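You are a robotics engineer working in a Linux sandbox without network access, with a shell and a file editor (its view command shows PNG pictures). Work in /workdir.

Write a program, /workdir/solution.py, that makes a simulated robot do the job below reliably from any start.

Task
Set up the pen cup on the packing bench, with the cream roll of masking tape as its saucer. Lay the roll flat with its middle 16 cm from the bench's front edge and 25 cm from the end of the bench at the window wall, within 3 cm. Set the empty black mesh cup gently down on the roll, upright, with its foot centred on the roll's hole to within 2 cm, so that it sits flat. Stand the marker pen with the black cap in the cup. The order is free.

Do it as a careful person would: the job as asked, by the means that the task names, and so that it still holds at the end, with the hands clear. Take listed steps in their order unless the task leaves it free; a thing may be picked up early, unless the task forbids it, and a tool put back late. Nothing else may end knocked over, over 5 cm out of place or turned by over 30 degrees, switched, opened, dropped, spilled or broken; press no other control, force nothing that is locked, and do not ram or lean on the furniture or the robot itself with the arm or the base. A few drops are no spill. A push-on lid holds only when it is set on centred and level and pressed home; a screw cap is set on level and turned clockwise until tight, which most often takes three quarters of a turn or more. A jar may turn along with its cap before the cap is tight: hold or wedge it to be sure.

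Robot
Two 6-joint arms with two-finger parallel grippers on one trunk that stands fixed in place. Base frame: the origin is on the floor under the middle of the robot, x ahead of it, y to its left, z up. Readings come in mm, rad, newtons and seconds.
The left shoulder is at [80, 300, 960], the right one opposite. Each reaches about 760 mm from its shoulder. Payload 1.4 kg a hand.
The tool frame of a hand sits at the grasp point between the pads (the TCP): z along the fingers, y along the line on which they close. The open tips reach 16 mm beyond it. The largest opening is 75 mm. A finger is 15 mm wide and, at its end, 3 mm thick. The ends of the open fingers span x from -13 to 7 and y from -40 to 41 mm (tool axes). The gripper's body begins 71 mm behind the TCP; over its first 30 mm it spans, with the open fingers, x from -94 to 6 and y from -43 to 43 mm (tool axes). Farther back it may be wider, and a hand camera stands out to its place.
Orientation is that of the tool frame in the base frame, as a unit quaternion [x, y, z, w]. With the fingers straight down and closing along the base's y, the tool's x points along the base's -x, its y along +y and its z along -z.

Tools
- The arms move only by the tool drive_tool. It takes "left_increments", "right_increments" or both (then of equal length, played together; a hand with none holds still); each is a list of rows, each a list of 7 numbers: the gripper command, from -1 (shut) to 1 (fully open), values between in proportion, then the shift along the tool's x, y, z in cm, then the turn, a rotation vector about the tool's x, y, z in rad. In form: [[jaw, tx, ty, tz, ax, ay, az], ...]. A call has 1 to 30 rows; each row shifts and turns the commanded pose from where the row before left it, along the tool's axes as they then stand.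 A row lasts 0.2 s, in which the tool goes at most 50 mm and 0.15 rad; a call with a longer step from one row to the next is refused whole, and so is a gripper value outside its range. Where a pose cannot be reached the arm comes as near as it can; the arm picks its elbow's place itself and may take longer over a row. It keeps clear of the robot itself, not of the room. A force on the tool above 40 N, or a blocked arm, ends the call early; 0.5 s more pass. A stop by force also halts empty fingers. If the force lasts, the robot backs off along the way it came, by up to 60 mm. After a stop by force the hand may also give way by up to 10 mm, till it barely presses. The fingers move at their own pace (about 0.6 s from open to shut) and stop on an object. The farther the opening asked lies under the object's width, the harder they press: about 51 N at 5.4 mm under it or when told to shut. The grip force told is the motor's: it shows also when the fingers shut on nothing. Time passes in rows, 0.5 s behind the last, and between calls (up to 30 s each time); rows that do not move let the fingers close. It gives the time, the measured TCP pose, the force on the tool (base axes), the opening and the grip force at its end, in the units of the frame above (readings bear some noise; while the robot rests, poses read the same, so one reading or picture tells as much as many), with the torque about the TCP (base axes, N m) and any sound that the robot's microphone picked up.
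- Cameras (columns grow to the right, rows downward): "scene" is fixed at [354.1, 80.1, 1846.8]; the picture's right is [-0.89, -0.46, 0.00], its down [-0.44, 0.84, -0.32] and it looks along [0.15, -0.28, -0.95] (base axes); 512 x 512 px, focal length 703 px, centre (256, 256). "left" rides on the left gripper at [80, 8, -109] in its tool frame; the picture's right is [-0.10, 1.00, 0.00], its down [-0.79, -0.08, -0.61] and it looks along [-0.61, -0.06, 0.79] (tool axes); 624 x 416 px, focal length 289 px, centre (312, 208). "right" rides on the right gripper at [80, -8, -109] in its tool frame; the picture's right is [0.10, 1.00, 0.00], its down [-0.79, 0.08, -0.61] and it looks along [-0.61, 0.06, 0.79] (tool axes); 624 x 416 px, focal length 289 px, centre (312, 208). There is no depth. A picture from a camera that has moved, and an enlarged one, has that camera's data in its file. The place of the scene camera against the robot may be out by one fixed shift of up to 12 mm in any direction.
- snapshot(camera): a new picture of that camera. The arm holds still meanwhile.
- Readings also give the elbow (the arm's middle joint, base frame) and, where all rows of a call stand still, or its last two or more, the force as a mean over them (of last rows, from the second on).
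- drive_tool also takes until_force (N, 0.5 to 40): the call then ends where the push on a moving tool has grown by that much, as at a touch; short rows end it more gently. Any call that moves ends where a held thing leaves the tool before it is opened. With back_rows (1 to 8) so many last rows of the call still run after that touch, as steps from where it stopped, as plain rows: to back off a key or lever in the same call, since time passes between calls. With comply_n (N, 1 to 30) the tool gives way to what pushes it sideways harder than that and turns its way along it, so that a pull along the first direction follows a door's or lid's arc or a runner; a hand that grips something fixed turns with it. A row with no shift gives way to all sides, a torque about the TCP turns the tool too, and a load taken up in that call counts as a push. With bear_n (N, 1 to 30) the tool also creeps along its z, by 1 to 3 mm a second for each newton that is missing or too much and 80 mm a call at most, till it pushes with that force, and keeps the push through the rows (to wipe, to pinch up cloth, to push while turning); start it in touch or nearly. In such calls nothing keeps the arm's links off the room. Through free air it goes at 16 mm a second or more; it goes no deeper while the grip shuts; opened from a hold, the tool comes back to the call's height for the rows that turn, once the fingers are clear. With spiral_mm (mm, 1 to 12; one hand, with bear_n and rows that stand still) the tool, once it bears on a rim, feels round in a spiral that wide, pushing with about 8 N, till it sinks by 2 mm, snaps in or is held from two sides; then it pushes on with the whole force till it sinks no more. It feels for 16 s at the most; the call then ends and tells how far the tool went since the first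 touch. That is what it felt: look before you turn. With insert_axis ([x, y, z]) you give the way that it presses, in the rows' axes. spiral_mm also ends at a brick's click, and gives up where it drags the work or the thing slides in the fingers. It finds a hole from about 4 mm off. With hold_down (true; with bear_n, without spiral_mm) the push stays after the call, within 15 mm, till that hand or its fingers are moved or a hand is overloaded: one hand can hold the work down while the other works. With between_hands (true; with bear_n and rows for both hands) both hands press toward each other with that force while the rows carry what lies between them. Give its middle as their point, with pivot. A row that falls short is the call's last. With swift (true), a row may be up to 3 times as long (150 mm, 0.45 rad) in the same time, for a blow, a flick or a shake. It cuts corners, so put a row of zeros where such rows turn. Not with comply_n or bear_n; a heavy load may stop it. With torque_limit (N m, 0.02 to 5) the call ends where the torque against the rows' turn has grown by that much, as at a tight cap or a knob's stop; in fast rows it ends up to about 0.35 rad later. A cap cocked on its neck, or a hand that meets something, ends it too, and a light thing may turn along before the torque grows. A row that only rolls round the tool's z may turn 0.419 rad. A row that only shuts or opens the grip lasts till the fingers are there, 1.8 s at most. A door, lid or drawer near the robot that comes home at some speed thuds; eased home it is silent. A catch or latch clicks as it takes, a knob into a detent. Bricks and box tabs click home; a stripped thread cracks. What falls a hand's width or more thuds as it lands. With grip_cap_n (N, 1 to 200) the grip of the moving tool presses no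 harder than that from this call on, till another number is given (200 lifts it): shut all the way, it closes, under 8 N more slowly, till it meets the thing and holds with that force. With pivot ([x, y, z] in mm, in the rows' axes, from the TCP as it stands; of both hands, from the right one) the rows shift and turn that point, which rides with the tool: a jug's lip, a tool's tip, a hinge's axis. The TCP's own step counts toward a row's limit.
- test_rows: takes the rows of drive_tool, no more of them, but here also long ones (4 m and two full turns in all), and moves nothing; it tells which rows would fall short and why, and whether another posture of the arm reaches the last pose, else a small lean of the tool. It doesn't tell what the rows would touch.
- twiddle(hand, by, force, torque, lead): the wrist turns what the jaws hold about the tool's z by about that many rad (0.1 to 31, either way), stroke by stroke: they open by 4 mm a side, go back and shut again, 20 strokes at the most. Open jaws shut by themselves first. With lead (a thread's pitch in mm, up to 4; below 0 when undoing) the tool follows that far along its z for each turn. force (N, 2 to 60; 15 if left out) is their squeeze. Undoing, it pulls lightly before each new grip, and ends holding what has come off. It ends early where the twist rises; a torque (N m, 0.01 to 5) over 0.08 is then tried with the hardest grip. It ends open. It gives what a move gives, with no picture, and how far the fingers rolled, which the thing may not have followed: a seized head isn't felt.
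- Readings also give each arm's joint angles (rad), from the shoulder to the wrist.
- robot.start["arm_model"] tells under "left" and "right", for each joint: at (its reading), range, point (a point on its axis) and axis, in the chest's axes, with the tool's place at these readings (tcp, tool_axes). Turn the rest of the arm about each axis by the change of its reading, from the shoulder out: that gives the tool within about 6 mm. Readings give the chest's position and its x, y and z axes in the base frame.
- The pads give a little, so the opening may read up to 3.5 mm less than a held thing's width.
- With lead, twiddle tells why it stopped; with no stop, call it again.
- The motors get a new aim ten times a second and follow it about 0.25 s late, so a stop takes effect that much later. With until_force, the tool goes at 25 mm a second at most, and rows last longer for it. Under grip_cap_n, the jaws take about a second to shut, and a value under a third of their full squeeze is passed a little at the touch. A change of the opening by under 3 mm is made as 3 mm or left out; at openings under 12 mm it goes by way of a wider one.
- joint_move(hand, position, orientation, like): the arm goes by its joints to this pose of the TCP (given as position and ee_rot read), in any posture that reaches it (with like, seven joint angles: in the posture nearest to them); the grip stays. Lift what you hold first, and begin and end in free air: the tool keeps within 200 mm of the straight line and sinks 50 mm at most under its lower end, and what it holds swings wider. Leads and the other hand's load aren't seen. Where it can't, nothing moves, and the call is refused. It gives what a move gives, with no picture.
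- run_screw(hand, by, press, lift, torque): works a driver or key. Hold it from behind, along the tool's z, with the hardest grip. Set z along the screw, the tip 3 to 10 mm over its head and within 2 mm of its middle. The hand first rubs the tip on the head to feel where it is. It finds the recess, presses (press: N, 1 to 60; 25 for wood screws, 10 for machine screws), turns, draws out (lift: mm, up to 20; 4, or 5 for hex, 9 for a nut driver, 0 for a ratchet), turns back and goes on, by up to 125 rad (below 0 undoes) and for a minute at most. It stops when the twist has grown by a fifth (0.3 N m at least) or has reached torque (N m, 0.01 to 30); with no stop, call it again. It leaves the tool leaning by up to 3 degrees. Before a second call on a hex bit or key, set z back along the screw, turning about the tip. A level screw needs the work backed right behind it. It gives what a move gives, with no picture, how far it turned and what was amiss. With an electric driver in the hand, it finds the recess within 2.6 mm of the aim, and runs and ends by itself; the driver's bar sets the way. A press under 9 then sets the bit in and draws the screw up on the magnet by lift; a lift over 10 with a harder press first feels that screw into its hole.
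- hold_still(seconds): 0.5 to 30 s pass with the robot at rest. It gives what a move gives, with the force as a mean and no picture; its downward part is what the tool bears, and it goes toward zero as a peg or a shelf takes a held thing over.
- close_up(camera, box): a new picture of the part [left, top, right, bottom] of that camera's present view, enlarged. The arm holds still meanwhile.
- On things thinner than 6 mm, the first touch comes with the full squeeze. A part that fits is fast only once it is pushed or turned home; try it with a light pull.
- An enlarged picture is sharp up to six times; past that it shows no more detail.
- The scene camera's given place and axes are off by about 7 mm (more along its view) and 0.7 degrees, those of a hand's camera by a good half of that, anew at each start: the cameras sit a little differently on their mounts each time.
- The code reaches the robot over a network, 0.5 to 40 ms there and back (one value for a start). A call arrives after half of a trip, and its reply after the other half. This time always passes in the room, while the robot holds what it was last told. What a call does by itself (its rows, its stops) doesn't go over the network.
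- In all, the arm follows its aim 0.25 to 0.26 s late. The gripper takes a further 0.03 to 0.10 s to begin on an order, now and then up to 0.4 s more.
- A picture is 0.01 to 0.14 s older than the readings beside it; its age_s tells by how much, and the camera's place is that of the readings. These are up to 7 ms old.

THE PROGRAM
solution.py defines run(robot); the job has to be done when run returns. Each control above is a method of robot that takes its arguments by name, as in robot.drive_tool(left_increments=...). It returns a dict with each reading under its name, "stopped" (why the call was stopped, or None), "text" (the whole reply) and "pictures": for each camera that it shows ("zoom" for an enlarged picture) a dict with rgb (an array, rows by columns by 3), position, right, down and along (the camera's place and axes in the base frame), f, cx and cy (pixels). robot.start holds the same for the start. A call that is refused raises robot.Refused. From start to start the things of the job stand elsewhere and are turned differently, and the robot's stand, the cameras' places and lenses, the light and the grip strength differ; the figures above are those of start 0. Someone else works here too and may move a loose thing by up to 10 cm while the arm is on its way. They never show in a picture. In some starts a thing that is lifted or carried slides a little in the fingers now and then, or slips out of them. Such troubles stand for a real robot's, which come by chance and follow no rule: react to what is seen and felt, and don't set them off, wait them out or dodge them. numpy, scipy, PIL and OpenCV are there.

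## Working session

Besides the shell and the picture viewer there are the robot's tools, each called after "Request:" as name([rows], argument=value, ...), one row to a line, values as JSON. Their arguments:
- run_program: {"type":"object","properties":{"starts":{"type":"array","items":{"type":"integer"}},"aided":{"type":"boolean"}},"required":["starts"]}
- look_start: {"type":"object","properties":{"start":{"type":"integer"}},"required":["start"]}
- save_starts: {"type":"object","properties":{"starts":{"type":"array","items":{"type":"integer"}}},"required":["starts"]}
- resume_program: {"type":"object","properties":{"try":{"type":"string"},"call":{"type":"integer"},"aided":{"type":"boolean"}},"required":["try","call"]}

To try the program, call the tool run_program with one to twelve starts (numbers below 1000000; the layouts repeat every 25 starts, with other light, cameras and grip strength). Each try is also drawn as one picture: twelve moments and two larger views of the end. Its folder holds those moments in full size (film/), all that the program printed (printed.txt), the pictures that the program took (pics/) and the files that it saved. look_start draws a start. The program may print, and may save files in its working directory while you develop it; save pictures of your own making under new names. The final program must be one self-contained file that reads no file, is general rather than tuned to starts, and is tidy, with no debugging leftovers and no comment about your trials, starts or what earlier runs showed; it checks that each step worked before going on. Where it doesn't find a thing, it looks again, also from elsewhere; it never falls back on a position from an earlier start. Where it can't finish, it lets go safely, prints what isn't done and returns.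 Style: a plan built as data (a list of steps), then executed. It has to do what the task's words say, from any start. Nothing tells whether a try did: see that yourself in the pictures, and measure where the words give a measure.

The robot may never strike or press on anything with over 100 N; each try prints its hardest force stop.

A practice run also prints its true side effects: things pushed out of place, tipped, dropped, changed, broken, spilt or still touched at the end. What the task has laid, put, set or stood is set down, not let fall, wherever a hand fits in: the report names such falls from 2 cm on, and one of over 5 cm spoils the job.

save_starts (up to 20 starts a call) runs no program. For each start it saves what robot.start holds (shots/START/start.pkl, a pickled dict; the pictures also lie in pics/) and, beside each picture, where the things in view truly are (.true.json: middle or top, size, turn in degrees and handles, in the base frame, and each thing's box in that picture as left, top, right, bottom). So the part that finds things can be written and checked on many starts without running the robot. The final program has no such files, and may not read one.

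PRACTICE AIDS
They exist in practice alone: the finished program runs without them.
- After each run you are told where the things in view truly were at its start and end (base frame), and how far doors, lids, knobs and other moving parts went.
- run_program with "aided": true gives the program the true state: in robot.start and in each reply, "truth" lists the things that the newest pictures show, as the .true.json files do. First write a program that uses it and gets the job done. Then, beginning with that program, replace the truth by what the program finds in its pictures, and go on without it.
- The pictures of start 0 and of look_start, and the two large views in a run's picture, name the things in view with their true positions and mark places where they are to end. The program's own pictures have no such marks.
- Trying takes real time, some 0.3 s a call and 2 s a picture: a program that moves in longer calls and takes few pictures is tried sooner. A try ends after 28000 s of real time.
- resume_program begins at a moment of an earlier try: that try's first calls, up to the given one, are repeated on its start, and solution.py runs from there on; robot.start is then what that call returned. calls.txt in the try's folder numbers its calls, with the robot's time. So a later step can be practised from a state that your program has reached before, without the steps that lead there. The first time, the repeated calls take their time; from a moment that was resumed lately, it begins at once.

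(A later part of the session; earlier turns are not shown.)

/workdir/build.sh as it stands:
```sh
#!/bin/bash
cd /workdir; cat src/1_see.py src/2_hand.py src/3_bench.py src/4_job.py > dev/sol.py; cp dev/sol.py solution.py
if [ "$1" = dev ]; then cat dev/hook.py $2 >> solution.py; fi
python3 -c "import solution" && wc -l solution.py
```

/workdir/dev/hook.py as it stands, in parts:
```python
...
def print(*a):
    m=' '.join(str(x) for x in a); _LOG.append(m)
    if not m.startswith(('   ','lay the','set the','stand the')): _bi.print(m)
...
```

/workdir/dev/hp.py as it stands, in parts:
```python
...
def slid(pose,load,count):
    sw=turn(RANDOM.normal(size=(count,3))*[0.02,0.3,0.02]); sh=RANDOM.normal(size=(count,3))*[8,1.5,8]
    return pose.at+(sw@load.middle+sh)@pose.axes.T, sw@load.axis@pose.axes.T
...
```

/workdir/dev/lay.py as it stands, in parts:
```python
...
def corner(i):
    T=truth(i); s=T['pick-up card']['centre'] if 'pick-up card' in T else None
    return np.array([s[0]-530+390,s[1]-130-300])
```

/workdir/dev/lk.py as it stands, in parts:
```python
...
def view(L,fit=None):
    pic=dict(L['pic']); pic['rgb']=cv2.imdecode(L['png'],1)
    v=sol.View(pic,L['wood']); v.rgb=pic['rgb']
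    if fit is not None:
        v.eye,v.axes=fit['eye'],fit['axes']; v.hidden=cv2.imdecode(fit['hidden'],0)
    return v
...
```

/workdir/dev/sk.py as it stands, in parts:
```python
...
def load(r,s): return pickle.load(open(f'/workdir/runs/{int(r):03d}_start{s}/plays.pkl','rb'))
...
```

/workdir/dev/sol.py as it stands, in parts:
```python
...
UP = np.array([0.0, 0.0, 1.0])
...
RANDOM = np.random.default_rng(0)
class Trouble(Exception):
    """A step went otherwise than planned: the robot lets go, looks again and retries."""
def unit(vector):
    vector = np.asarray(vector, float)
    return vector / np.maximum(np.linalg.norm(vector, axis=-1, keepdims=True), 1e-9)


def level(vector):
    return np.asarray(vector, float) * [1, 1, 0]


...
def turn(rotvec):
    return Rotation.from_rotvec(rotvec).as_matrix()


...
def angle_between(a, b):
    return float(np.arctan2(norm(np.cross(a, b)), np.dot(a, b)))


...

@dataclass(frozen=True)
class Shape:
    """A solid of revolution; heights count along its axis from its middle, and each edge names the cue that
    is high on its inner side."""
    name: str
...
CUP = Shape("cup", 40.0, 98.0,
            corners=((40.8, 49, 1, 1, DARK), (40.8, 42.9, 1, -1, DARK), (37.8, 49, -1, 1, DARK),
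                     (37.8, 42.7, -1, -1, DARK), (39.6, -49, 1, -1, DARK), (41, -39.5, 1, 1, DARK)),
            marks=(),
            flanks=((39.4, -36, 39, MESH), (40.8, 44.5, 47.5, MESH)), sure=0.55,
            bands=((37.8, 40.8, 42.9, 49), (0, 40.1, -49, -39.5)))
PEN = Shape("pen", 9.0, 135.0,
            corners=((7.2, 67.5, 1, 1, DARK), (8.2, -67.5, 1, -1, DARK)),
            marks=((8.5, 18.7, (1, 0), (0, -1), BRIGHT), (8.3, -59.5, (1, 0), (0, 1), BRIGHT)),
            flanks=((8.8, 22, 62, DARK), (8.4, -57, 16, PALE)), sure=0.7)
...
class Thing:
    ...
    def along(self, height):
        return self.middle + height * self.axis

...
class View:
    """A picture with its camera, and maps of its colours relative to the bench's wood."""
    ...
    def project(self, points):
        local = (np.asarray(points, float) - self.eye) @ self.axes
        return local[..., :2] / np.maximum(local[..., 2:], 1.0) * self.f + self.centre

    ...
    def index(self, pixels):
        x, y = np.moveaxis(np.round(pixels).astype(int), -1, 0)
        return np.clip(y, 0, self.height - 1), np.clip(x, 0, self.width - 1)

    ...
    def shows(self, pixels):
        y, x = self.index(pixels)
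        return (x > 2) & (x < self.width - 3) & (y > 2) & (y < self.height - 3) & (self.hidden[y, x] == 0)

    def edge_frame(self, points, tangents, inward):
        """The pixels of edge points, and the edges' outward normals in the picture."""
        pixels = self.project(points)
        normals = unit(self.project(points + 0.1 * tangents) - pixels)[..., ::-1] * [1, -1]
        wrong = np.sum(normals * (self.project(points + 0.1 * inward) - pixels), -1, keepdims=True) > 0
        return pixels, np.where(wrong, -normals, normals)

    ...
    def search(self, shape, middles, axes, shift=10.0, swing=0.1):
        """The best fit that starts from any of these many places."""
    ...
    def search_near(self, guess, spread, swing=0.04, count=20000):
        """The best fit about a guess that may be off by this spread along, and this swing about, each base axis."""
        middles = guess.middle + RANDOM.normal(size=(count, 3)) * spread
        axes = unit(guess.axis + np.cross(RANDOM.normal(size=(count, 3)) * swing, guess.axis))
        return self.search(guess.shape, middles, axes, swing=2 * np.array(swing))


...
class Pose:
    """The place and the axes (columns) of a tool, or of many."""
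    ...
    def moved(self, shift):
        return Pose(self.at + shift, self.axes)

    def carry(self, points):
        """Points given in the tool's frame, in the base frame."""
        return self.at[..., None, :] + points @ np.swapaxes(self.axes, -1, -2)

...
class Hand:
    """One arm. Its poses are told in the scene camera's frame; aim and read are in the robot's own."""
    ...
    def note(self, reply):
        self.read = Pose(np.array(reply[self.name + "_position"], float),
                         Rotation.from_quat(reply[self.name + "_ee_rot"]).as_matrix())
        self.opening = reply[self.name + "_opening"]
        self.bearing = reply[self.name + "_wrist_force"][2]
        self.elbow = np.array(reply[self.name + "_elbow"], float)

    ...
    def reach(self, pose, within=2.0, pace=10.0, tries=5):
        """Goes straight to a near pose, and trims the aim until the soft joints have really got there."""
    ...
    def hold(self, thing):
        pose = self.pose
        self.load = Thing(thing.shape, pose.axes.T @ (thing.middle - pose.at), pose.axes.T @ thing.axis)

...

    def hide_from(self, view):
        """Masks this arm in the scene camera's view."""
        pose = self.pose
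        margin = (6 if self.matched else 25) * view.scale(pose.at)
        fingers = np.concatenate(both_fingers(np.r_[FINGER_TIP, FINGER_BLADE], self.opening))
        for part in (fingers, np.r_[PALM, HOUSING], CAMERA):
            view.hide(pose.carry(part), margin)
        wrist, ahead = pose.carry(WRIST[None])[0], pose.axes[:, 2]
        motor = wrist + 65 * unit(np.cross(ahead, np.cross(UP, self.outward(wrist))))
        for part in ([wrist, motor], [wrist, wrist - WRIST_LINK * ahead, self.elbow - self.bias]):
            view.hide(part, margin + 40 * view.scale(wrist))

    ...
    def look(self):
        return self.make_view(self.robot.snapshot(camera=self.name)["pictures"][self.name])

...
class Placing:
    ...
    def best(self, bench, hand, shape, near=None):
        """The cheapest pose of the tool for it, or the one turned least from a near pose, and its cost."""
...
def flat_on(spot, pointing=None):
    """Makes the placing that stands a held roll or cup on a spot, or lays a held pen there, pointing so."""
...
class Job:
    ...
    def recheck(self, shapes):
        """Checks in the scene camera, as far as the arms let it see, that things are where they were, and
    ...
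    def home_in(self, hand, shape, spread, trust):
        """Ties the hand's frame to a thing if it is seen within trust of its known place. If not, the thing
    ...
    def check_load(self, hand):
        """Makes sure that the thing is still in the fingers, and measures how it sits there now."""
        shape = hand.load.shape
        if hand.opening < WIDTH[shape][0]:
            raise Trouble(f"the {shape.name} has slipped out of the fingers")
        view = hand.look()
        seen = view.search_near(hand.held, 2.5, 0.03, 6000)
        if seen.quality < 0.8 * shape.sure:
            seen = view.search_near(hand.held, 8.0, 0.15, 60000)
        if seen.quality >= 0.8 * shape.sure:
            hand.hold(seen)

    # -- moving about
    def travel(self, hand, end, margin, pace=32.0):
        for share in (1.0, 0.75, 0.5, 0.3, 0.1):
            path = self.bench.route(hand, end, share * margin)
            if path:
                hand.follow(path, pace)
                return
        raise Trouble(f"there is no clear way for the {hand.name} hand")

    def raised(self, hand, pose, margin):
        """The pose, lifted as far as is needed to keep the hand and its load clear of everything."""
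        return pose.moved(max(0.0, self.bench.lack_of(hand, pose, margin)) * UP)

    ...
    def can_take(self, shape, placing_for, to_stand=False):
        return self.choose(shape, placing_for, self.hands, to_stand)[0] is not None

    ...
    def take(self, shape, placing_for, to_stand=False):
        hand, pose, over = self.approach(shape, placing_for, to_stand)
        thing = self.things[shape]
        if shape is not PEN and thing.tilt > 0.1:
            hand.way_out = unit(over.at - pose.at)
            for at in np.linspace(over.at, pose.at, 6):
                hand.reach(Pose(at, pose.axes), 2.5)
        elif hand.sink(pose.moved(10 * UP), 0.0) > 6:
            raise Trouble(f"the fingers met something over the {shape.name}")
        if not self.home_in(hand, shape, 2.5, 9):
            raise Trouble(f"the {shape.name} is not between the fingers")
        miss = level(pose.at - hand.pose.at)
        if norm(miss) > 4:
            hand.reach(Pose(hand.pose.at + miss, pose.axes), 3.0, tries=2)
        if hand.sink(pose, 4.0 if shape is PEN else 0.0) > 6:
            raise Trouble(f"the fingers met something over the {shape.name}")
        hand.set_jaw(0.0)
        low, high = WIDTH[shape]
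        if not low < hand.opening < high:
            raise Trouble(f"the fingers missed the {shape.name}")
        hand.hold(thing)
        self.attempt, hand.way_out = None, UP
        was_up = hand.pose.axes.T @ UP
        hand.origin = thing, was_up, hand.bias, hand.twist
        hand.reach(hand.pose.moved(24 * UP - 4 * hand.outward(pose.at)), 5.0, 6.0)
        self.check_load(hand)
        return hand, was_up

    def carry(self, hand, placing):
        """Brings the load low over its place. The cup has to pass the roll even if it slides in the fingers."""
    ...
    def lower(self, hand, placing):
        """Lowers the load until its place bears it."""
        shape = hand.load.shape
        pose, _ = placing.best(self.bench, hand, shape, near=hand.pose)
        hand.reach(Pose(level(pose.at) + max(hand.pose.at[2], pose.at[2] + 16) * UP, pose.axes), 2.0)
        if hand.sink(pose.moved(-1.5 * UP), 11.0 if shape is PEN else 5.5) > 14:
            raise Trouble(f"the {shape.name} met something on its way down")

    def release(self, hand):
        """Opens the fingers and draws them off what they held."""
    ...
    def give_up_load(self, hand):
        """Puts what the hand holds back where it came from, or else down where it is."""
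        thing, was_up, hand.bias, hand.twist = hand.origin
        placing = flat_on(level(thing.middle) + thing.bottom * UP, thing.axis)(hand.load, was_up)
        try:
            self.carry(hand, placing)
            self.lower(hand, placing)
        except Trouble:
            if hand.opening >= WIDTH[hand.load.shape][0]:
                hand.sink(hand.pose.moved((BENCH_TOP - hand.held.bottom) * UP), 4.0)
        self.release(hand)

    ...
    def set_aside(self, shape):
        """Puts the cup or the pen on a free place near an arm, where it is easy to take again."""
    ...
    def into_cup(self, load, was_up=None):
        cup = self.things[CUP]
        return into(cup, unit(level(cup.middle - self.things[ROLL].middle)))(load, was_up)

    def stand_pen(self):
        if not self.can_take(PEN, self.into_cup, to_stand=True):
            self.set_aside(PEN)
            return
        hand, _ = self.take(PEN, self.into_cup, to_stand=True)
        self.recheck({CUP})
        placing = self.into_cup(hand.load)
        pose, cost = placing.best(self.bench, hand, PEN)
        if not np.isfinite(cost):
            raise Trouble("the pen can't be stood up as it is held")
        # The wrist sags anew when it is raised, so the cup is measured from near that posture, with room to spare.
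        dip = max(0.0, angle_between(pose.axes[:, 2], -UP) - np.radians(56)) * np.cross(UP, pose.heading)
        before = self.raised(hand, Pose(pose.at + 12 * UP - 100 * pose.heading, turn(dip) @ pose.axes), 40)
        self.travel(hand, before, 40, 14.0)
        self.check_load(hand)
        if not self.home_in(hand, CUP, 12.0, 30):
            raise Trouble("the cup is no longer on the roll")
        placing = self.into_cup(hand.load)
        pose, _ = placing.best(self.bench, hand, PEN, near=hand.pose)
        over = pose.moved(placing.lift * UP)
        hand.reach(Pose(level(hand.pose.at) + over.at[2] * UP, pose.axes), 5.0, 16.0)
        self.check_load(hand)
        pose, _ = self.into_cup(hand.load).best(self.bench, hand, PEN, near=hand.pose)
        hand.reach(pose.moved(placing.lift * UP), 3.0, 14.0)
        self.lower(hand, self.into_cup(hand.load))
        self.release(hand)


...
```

```bash
cd /workdir; python3 - <<'E'
import sys; sys.path.insert(0,'dev'); from ed import *
sub(S,'''    def edge_frame(self, points, tangents, inward):''','''    def stripes(self, thing):
        """The steps of light along a thing's axis, as a unit vector."""
        pixels = self.project(thing.along(np.linspace(-0.49, 0.49, 130)[:, None] * thing.shape.length))
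        return unit(np.diff(cv2.GaussianBlur(self.light, (0, 0), 5)[self.index(pixels)]))

    def edge_frame(self, points, tangents, inward):''')
sub(H,'''    def hide_from(self, view):''','''    def slid(self, count):
        """Random places to which the load may have slid and swung between the pads."""
        swings, pose = turn(RANDOM.normal(size=(count, 3)) * [0.02, 0.4, 0.02]), self.pose
        middles = swings @ self.load.middle + RANDOM.normal(size=(count, 3)) * [8, 1.5, 8]
        return pose.carry(middles), swings @ self.load.axis @ pose.axes.T

    def hide_from(self, view):''')
sub(J,'''        """Makes sure that the thing is still in the fingers, and measures how it sits there now."""''','''        """Makes sure that the thing is still in the fingers, and measures how it sits there now. Tells the view."""''')
sub(J,'''        if seen.quality < 0.8 * shape.sure:
            seen = view.search_near(hand.held, 8.0, 0.15, 60000)
        if seen.quality >= 0.8 * shape.sure:
            hand.hold(seen)
''','''        if seen.quality < shape.sure + 0.15:
            seen = max(seen, view.search(shape, *hand.slid(80000)), key=lambda fit: fit.quality)
        if not seen.sure:
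            raise Trouble(f"the hand doesn't see how it holds the {shape.name}")
        hand.hold(seen)
        return view
''')
sub(J,'''        hand.origin = thing, was_up, hand.bias, hand.twist
''','''        hand.origin = thing, hand.load, was_up, hand.bias, hand.twist
''')
sub(J,'''        """Puts what the hand holds back where it came from, or else down where it is."""
        thing, was_up, hand.bias, hand.twist = hand.origin
        placing = flat_on(level(thing.middle) + thing.bottom * UP, thing.axis)(hand.load, was_up)
''','''        """Puts what the hand holds back where it came from, or else down where it is. What has swung too far in
        the fingers to be put flat is put as it was taken, so that the bench swings it back."""
        thing, as_taken, was_up, hand.bias, hand.twist = hand.origin
        placing_for = flat_on(level(thing.middle) + thing.bottom * UP, thing.axis)
        placing = placing_for(hand.load, was_up)
        if not np.isfinite(placing.best(self.bench, hand, thing.shape)[1]):
            placing = placing_for(as_taken, was_up)
''')
s=open(J).read()
a=s.index("    def stand_pen(self):"); b=s.index("\n\n@dataclass\nclass Step")
s=s[:a]+'''    def bring_over_cup(self, hand):
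        """Brings the held pen over the cup's mouth; False if it has slid in the fingers on the way."""
        was = hand.load
        pose, cost = self.into_cup(was).best(self.bench, hand, PEN)
        if not np.isfinite(cost):
            raise Trouble("the pen can't be stood up as it is held")
        # The wrist sags anew when it is raised, so the cup is measured from near that posture, with room to spare.
        dip = max(0.0, angle_between(pose.axes[:, 2], -UP) - np.radians(56)) * np.cross(UP, pose.heading)
        before = self.raised(hand, Pose(pose.at + 12 * UP - 100 * pose.heading, turn(dip) @ pose.axes), 40)
        self.travel(hand, before, 40, 14.0)
        stripes = self.check_load(hand).stripes(hand.held)
        if angle_between(was.axis, hand.load.axis) > 0.17:
            return False
        if not self.home_in(hand, CUP, 12.0, 30):
            raise Trouble("the cup is no longer on the roll")
        placing = self.into_cup(hand.load)
        over = placing.best(self.bench, hand, PEN, near=hand.pose)[0].moved(placing.lift * UP)
        for at, within in ((level(hand.pose.at) + over.at[2] * UP, 5.0), (over.at, 3.0)):
            hand.reach(Pose(at, over.axes), within, 15.0)
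            # Against the wall the barrel's outline is too faint to fit, but a shift of its stripes still shows.
            if hand.look().stripes(hand.held) @ stripes < 0.65:
                return False
        return True

    def stand_pen(self):
        if not self.can_take(PEN, self.into_cup, to_stand=True):
            self.set_aside(PEN)
            return
        hand, _ = self.take(PEN, self.into_cup, to_stand=True)
        self.recheck({CUP})
        for _ in range(5):
            if self.bring_over_cup(hand):
                self.lower(hand, self.into_cup(hand.load))
                self.release(hand)
                return
            print("the pen has slid in the fingers")
        raise Trouble("the pen doesn't stay put in the fingers")
'''+s[b:]
open(J,'w').write(s)
E
cat > dev/piv.py <<'E'

_bo=Job.bring_over_cup; _look=Hand.look
def _loosen(h):
    k={h.name+'_increments':[[-1,0,0,0,0,0,0]]*3}
    a=h.robot.drive_tool(grip_cap_n=1,**k); b=h.robot.drive_tool(grip_cap_n=200,**k); h.note(b)
    _bi.print('HARNESS loosens',_S['mode'],a[h.name+'_opening'],a[h.name+'_finger_force'],b[h.name+'_finger_force'])
def _bring(s,h):
    _S.setdefault('mode',int(abs(s.bench.corner[0]*1000))%3); _S.setdefault('k',0); _S['on']=True
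    try: return _bo(s,h)
    finally: _S['on']=False
def _lk(h):
    if _S.get('on'):
        _S['k']+=1
        if _S['k']==(1,1,3)[_S['mode']]: _loosen(h)
    return _look(h)
Job.bring_over_cup=_bring; Hand.look=_lk
_st=View.stripes
def _stripes(v,t):
    r=_st(v,t)
    if _S.get('tag') is None and 'ref' in _S: print('   stripes %.2f'%(r@_S['ref']))
    _S['ref']=r; return r
View.stripes=_stripes
E
./build.sh dev dev/piv.py; awk 'length>120' dev/sol.py
```

```text
1672 solution.py
```

Request:
run_program(starts=[55,51,73], aided=true)

```text
start 55: the program ran to its end; ended at 390 s after 341 calls; force stops 0; side effects: none; picture: runs/037_start55/film.png
truly, at the start (base frame, mm): masking tape middle [529.0, -244.0, 862.0], turned -68.0 degrees; pen pot middle [710.0, -66.0, 899.0], turned -152.0 degrees; marker pen middle [420.0, 47.0, 859.0], turned -114.0 degrees; pick-up card middle [530.0, 130.0, 850.0], turned -86.0 degrees; rubber stamp middle [690.0, 150.0, 889.0], turned -82.0 degrees; top drawer middle [611.0, 30.0, 641.0], slid to 0.0 (shut 0.0, open 328.0); parcel scale middle [805.0, 400.0, 1060.0], turned -90.0 degrees
truly, at the end (base frame, mm): masking tape middle [553.0, -48.0, 862.0], turned -50.0 degrees; pen pot middle [560.0, -44.0, 924.0], turned -125.0 degrees; marker pen middle [563.0, -27.0, 944.0], turned -77.0 degrees; pick-up card middle [530.0, 130.0, 850.0], turned -86.0 degrees
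truly, parts that move: top drawer slides from 0 (shut) to 328 (open) mm: 0 at the start, 0 to 0 on the way, 0 at the end; ink pad lid turns from 0 (shut) to 170 (open) degrees: 170 at the start, 170 to 170 on the way, 170 at the end; parcel scale tare button slides from 0 (shut) to 2 (open) mm: -0 at the start, -0 to -0 on the way, -0 at the end; second drawer slides from 0 (shut) to 328 (open) mm: 0 at the start, 0 to 0 on the way, 0 at the end
the right hand was stopped: stopped in row 6 (right hand): the held thing left the tool; the commanded pose is now the measured one
HARNESS loosens 0 16.3 5.6 56.8
the left hand was stopped: stopped in row 5 (left hand): the held thing left the tool; the commanded pose is now the measured one
the hand doesn't see the pen
the pen has been moved by 30 mm
the pen has been moved by 21 mm
the pen has been moved by 21 mm
the pen has been moved by 18 mm
the pen doesn't stay put
the hand doesn't see the pen
the hand doesn't see the pen
all done
cpu 53.2 calls 341 pics 118

start 51: the program ran to its end; ended at 173 s after 160 calls; force stops 0; side effects: none; picture: runs/037_start51/film.png
truly, at the start (base frame, mm): masking tape middle [393.0, -219.0, 862.0], turned -79.0 degrees; pen pot middle [655.0, -268.0, 899.0], turned -34.0 degrees; marker pen middle [382.0, -38.0, 859.0], turned 95.0 degrees; parcel scale tare button middle [556.0, 290.0, 914.0], slid to -0.0 (shut 0.0, open 2.0); pick-up card middle [480.0, 80.0, 850.0], turned -86.0 degrees; rubber stamp middle [640.0, 100.0, 889.0], turned -82.0 degrees; parcel scale middle [755.0, 350.0, 1060.0], turned -90.0 degrees; top drawer middle [561.0, -20.0, 641.0], slid to 0.0 (shut 0.0, open 328.0)
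truly, at the end (base frame, mm): masking tape middle [504.0, -100.0, 862.0], turned -69.0 degrees; pen pot middle [514.0, -102.0, 924.0], turned -15.0 degrees; marker pen middle [533.0, -104.0, 946.0], turned 164.0 degrees; parcel scale tare button middle [556.0, 290.0, 914.0], slid to -0.0 (shut 0.0, open 2.0); pick-up card middle [480.0, 80.0, 850.0], turned -86.0 degrees
truly, parts that move: parcel scale tare button slides from 0 (shut) to 2 (open) mm: -0 at the start, -0 to -0 on the way, -0 at the end; top drawer slides from 0 (shut) to 328 (open) mm: 0 at the start, 0 to 0 on the way, 0 at the end; ink pad lid turns from 0 (shut) to 170 (open) degrees: 170 at the start, 170 to 170 on the way, 170 at the end; second drawer slides from 0 (shut) to 328 (open) mm: 0 at the start, 0 to 0 on the way, 0 at the end
HARNESS loosens 2 16.5 5.6 54.4
all done
cpu 20.4 calls 160 pics 51

start 73: the program ran to its end; ended at 177 s after 167 calls; force stops 0; side effects: none; picture: runs/037_start73/film.png
truly, at the start (base frame, mm): masking tape middle [337.0, -169.0, 862.0], turned 180.0 degrees; pen pot middle [620.0, -78.0, 899.0], turned -129.0 degrees; marker pen middle [341.0, 81.0, 859.0], turned -95.0 degrees; parcel scale tare button middle [506.0, 340.0, 914.0], slid to -0.0 (shut 0.0, open 2.0); pick-up card middle [430.0, 130.0, 850.0], turned -86.0 degrees; rubber stamp middle [590.0, 150.0, 889.0], turned -82.0 degrees; parcel scale middle [705.0, 400.0, 1060.0], turned -90.0 degrees; tape dispenser middle [750.0, -180.0, 886.0], turned 0.0 degrees; ink pad middle [754.0, 130.0, 857.0], turned -90.0 degrees
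truly, at the end (base frame, mm): masking tape middle [455.0, -52.0, 862.0], turned -175.0 degrees; pen pot middle [467.0, -57.0, 924.0], turned -116.0 degrees; marker pen middle [488.0, -63.0, 946.0], turned 168.0 degrees; parcel scale tare button middle [506.0, 340.0, 914.0], slid to -0.0 (shut 0.0, open 2.0); pick-up card middle [430.0, 130.0, 850.0], turned -86.0 degrees; rubber stamp middle [590.0, 150.0, 889.0], turned -82.0 degrees; parcel scale middle [705.0, 400.0, 1060.0], turned -90.0 degrees
truly, parts that move: parcel scale tare button slides from 0 (shut) to 2 (open) mm: -0 at the start, -0 to -0 on the way, -0 at the end; top drawer slides from 0 (shut) to 328 (open) mm: 0 at the start, 0 to 0 on the way, 0 at the end; ink pad lid turns from 0 (shut) to 170 (open) degrees: 170 at the start, 170 to 170 on the way, 170 at the end
the cup has been moved by 30 mm
the cup has been moved by 70 mm
HARNESS loosens 0 16.6 5.7 58.3
all done
cpu 26.7 calls 167 pics 58
```

```bash
cd /workdir && ls && wc -l src/*.py && cat build.sh
```

```text
build.sh
cand_022.py
dev
good_016.py
good_022.py
pics
runs
shots
solution.py
src
src_011
src_013
src_017
src_022
start0
view
  378 src/1_see.py
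  292 src/2_hand.py
  269 src/3_bench.py
  597 src/4_job.py
 1536 total
#!/bin/bash
cd /workdir; cat src/1_see.py src/2_hand.py src/3_bench.py src/4_job.py > dev/sol.py; cp dev/sol.py solution.py
if [ "$1" = dev ]; then cat dev/hook.py $2 >> solution.py; fi
python3 -c "import solution" && wc -l solution.py
```

```bash
cd /workdir && wc -l runs/037_start55/log.txt && cut -c1-170 runs/037_start55/log.txt | tail -120
```

```text
379 runs/037_start55/log.txt
      v81 search cup [562.1 -56.7 921.2] [-0.0, -0.01, 1.0] q0.82 s1.00
      v81 search cup [562.1 -56.7 920.6] [-0.0, -0.0, 1.0] q0.82 s1.00
      v80 search roll [554.2 -60.3 868. ] [0.0, 0.0, 1.0] q0.74 s0.58
      v82 search roll [554.8 -60.2 864.2] [-0.01, -0.0, 1.0] q0.99 s0.68
      v82 search roll [554.8 -60.2 863.7] [-0.0, 0.0, 1.0] q0.99 s0.68
      v80 search pen [590.1  14.7 857.3] [-0.99, 0.1, 0.0] q0.96 s1.00
      v83 search pen [591.4  15.  850.5] [-1.0, 0.09, -0.0] q0.91 s1.00
      v83 search pen [591.4  15.  850.3] [-1.0, 0.09, 0.0] q0.91 s1.00
   [227 t255] survey: corner [ 390.2 -308. ] -0.6 dz 4.4 cup [168.9 253. ] z924 t0 roll [162.1 249.5] z862 t0 pen [196.6 324.4] z859 t90 stands False TRUE roll[553, -48, 
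stand the pen in the cup
   [227 t255] choose: left tilt -32 turn 24 side 1
   [227 t255] choose: left tilt -32 turn 24 side 1
      v85 refine cup d[-0.6 -0.1 -0. ] q0.69 s1.00
      v85 search cup [563.9 -56.7 907.8] [0.0, -0.0, 1.0] q0.78 s1.00
      v85 refine pen d[-0.8  0.  -0. ] q0.89 s0.36
      v85 refine roll d[-0.5 -0.3  0. ] q0.74 s0.55
   [231 t262] recheck: saw cup roll pen
      v84 search pen [606.9  10.2 865.2] [-0.99, 0.1, 0.0] q0.47 s0.52
      v84 search pen [632.8   4.5 852.8] [1.0, -0.1, 0.0] q0.51 s0.60
      v84 search pen [631.    5.1 854.3] [0.99, -0.1, -0.0] q0.51 s0.60
the hand doesn't see the pen
      v86 search cup [564.  -56.7 907.2] [0.0, -0.0, 1.0] q0.83 s1.00
      v87 search cup [562.1 -56.7 921.2] [-0.0, -0.01, 1.0] q0.83 s1.00
      v87 search cup [562.1 -56.7 920.8] [-0.0, -0.0, 1.0] q0.81 s1.00
      v86 search roll [554.2 -60.3 868. ] [0.0, 0.0, 1.0] q0.74 s0.58
      v88 search roll [554.8 -60.2 863.8] [-0.01, -0.0, 1.0] q0.99 s0.68
      v88 search roll [554.8 -60.2 863.7] [-0.0, -0.0, 1.0] q0.99 s0.68
      v86 search pen [590.1  14.7 857.3] [-0.99, 0.1, 0.0] q0.96 s1.00
      v89 search pen [591.4  15.  850.5] [-1.0, 0.09, -0.0] q0.91 s1.00
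      v89 search pen [591.4  15.  850.4] [-1.0, 0.09, 0.0] q0.91 s1.00
   [238 t271] survey: corner [ 390.2 -308. ] -0.6 dz 4.4 cup [168.9 253. ] z924 t0 roll [162.1 249.5] z862 t0 pen [196.6 324.4] z859 t90 stands False TRUE roll[553, -48, 
stand the pen in the cup
   [238 t271] choose: left tilt -24 turn 18 side 1
   [238 t271] choose: left tilt -24 turn 18 side 1
      v91 refine cup d[-0.7 -0.2 -0. ] q0.69 s1.00
      v91 search cup [563.7 -56.8 908.7] [0.0, -0.0, 1.0] q0.77 s1.00
      v91 refine pen d[-0.7  0.1 -0. ] q0.98 s0.61
      v91 refine roll d[-0.4 -0.1  0. ] q0.75 s0.57
   [242 t278] recheck: saw cup roll pen
      v90 search pen [572.2  13.9 867.4] [-0.99, 0.1, -0.01] q1.00 s0.79
   [242 t278] match: left pen d[-18.1  -0.4   8.4] 0.9deg bias [ 6.   6.8 -3.8] twist [ 0.6  0.9 -4. ] mounts 5
   [242 t278] choose: left tilt -40 turn 24 side 1
      v92 search pen [590.   18.4 862.8] [-1.0, 0.08, -0.01] q1.00 s0.66
   [245 t282] match: left pen d[-0.3  4.1  3.8] 0.7deg bias [ 5.7 11.2 -0.1] twist [ 0.9  1.1 -3.6] mounts 5
   [247 t285] sink: miss [ 0.7 -0.5 -0.9] [ 0.1  0.1 -0. ] lag [-1.7 -1.6  1.5] F 0.3
      v93 search pen [589.   14.8 860.2] [-1.0, 0.09, -0.0] q0.99 s0.75
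   [248 t285] match: left pen d[-1.2  0.5  1.2] 0.2deg bias [ 4.5 11.6  1.1] twist [ 0.8  1.1 -3.7] mounts 5
   [252 t288] sink: miss [ 1.2 -0.1  0.7] [0.  0.1 0.1] lag [-1.5 -1.3  2.6] F 1.2
   [253 t290] set_jaw: 0 -> 15.2
      v94 search pen [587.8  15.5 882.2] [-1.0, 0.1, 0.0] q0.99 s0.61
   [256 t293] check_load: [ 40.6  -0.2 -13.2] [0.767, 0.011, -0.642] tilt 90.0 err [ 1.9 -2.3  0.2] open 15.2 TRUE roll[553, -48, 862]t0 cup[560, -44, 924]t0 pen[584, 30,
      v95 refine cup d[-0.6  0.  -0. ] q0.71 s1.00
      v95 refine roll d[-0.4 -0.1  0. ] q0.75 s0.57
   [257 t293] recheck: saw cup roll
      v96 search pen [430.  143.7 888.6] [-0.26, 0.97, 0.0] q0.95 s0.61
   [261 t300] check_load: [ 41.2   0.2 -14.3] [0.763, 0.014, -0.646] tilt 89.8 err [-1.9 -5.1 -3.4] open 15.2 TRUE roll[553, -48, 862]t0 cup[560, -44, 924]t0 pen[430, 161
      v97 refine cup d[-0.7 -0.1 -0. ] q0.75 s1.00
      v97 refine roll d[-0.5 -0.2  0. ] q0.75 s0.57
   [262 t300] recheck: saw cup roll
   [275 t311] sink: miss [ 1.9 -0.5 -0.1] [-0.2 -0.5  0.2] lag [2.1 0.4 6. ] F 2.1
   release marker pen fell [ 0.  0. -2.]
      v98 search cup [563.9 -56.7 907.4] [0.0, -0.0, 1.0] q0.83 s1.00
      v99 search cup [562.  -56.7 921.7] [-0.0, -0.01, 1.0] q0.82 s1.00
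      v99 search cup [562.  -56.8 921.2] [-0.0, -0.0, 1.0] q0.80 s1.00
      v98 search roll [554.3 -60.4 867.3] [0.0, 0.0, 1.0] q0.74 s0.58
      v100 search roll [554.8 -60.2 863.7] [-0.01, -0.0, 1.0] q0.99 s0.68
      v100 search roll [554.8 -60.2 863.5] [-0.0, 0.0, 1.0] q0.99 s0.68
      v98 search pen [435.4 146.9 856.5] [-0.27, 0.96, -0.0] q0.97 s1.00
      v101 search pen [434.8 151.4 837.8] [-0.28, 0.95, 0.12] q0.99 s1.00
      v101 search pen [435.2 147.6 853.2] [-0.28, 0.96, 0.0] q0.94 s1.00
   [283 t320] survey: corner [ 390.2 -308. ] -0.6 dz 4.4 cup [168.9 252.9] z924 t0 roll [162.1 249.5] z862 t0 pen [ 40.3 454.8] z859 t90 stands False TRUE roll[553, -48, 
stand the pen in the cup
   [283 t320] choose: left tilt 2 turn 0 side 1
   [283 t320] choose: left tilt 2 turn 0 side 1
      v103 refine cup d[-0.7 -0.1 -0. ] q0.71 s1.00
      v103 refine pen d[0. 0. 0.] q0.00 s0.00
      v103 search pen [440.6 202.  859. ] [0.83, -0.55, 0.0] q0.72 s0.36
      v103 refine roll d[-0.5 -0.1  0. ] q0.75 s0.57
   [287 t328] recheck: saw cup roll
      v102 search pen [430.9 143.6 855. ] [-0.28, 0.96, 0.01] q1.00 s0.84
   [287 t328] match: left pen d[-4.4 -2.9 -4. ] 0.6deg bias [ 0.1  8.7 -2.9] twist [ 0.8  1.1 -3.8] mounts 5
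   [287 t328] choose: left tilt 2 turn 0 side 1
      v104 search pen [435.8 145.1 859.6] [-0.28, 0.96, -0.0] q1.00 s0.71
   [290 t331] match: left pen d[ 0.6 -1.3  0.6] 0.2deg bias [ 0.9  7.4 -2.3] twist [ 0.8  1.1 -3.6] mounts 5
   [294 t336] sink: miss [ 1.  -1.7  0.2] [-0.3 -0.2 -0.1] lag [ 2.3 -0.3  6.8] F 1.7
      v105 search pen [436.1 145.4 859.2] [-0.28, 0.96, 0.0] q1.00 s0.71
   [295 t336] match: left pen d[ 0.9 -1.   0.2] 0.2deg bias [ 1.7  6.4 -2.1] twist [ 0.8  1.1 -3.6] mounts 5
   [299 t339] sink: miss [-0.3 -0.2  0.4] [-0.2 -0.1 -0. ] lag [ 1.4 -0.5  6.8] F 2.9
   [300 t340] set_jaw: 0 -> 15.5
      v106 search pen [432.3 147.2 885.3] [-0.28, 0.96, 0.02] q1.00 s0.51
   [303 t343] check_load: [48.   0.  10.6] [1.0, -0.003, 0.01] tilt 88.6 err [1.4 0.4 2.3] open 15.5 TRUE roll[553, -48, 862]t0 cup[560, -44, 924]t0 pen[429, 159, 883]t18
      v107 refine cup d[-0.7 -0.1 -0. ] q0.70 s1.00
      v107 search cup [563.7 -56.7 908.3] [0.0, -0.0, 1.0] q0.75 s1.00
   [304 t343] recheck: saw cup
      v108 search pen [469.7  24.9 957.8] [-0.6, 0.21, -0.77] q0.99 s0.50
   [306 t347] check_load: [49.2  0.   6.2] [0.999, 0.004, -0.05] tilt 140.6 err [0.8 2.1 5.8] open 15.5 TRUE roll[553, -48, 862]t0 cup[560, -44, 924]t0 pen[467, 35, 952]t
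   stripes 0.65
      v109 search cup [565.  -56.1 927.1] [-0.0, 0.0, 1.0] q0.88 s0.66
   [307 t347] match: left cup d[3.3 0.8 3.1] 0.2deg bias [4.8 7.3 0.7] twist [ 0.8  1.2 -3.6] mounts 5
   stripes 0.94
   stripes 0.91
   [330 t375] sink: miss [ 0.7 -0.8  6. ] [-0.7 -0.6  0.2] lag [ 0.2 -1.   8.7] F 1.6
   ** TRUE MOVE marker pen [578.0, -35.0, 945.0] yaw -117.0 -> [563.0, -27.0, 944.0] yaw -77.0 call 331 tag release
   release marker pen fell [-15.  16.  -2.]
      v112 search cup [563.1 -56.7 912.7] [0.0, -0.0, 1.0] q0.75 s1.00
      v113 search cup [562.1 -56.7 920.9] [-0.0, -0.0, 1.0] q0.73 s1.00
      v113 search cup [562.2 -56.8 920.7] [-0.0, -0.0, 1.0] q0.71 s1.00
      v112 search roll [554.2 -60.4 867.1] [0.0, 0.0, 1.0] q0.74 s0.58
      v114 search roll [554.9 -60.2 863.3] [-0.01, -0.0, 1.0] q0.95 s0.66
      v114 search roll [554.8 -60.2 863.3] [0.0, 0.0, 1.0] q0.94 s0.68
      v112 search pen [ 844.9 -173.1  858.7] [1.0, -0.05, -0.0] q0.52 s0.84
      v115 search pen [ 847.8 -172.4  853.4] [1.0, -0.0, 0.08] q0.35 s0.85
      v115 search pen [ 852.7 -173.3  844.5] [1.0, -0.01, 0.0] q0.38 s0.86
      v112 search pen [ 824.1 -216.6  884.5] [0.93, -0.06, -0.35] q0.53 s0.77
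      v116 search pen [ 826.9 -215.3  886.6] [0.95, -0.07, -0.3] q0.34 s0.77
      v116 search pen [ 820.4 -214.   893.3] [1.0, -0.04, -0.0] q0.31 s0.76
      v117 search pen [565.3 -40.5 937. ] [0.07, -0.36, -0.93] q0.73 s1.00
   [341 t386] survey: corner [ 390.2 -308. ] -0.6 dz 4.4 cup [168.9 252.9] z924 t0 roll [162.1 249.5] z862 t0 pen [172.3 269.3] z937 t159 stands True TRUE roll[553, -48, 
all done
cpu 53.2 calls 341 pics 118
```

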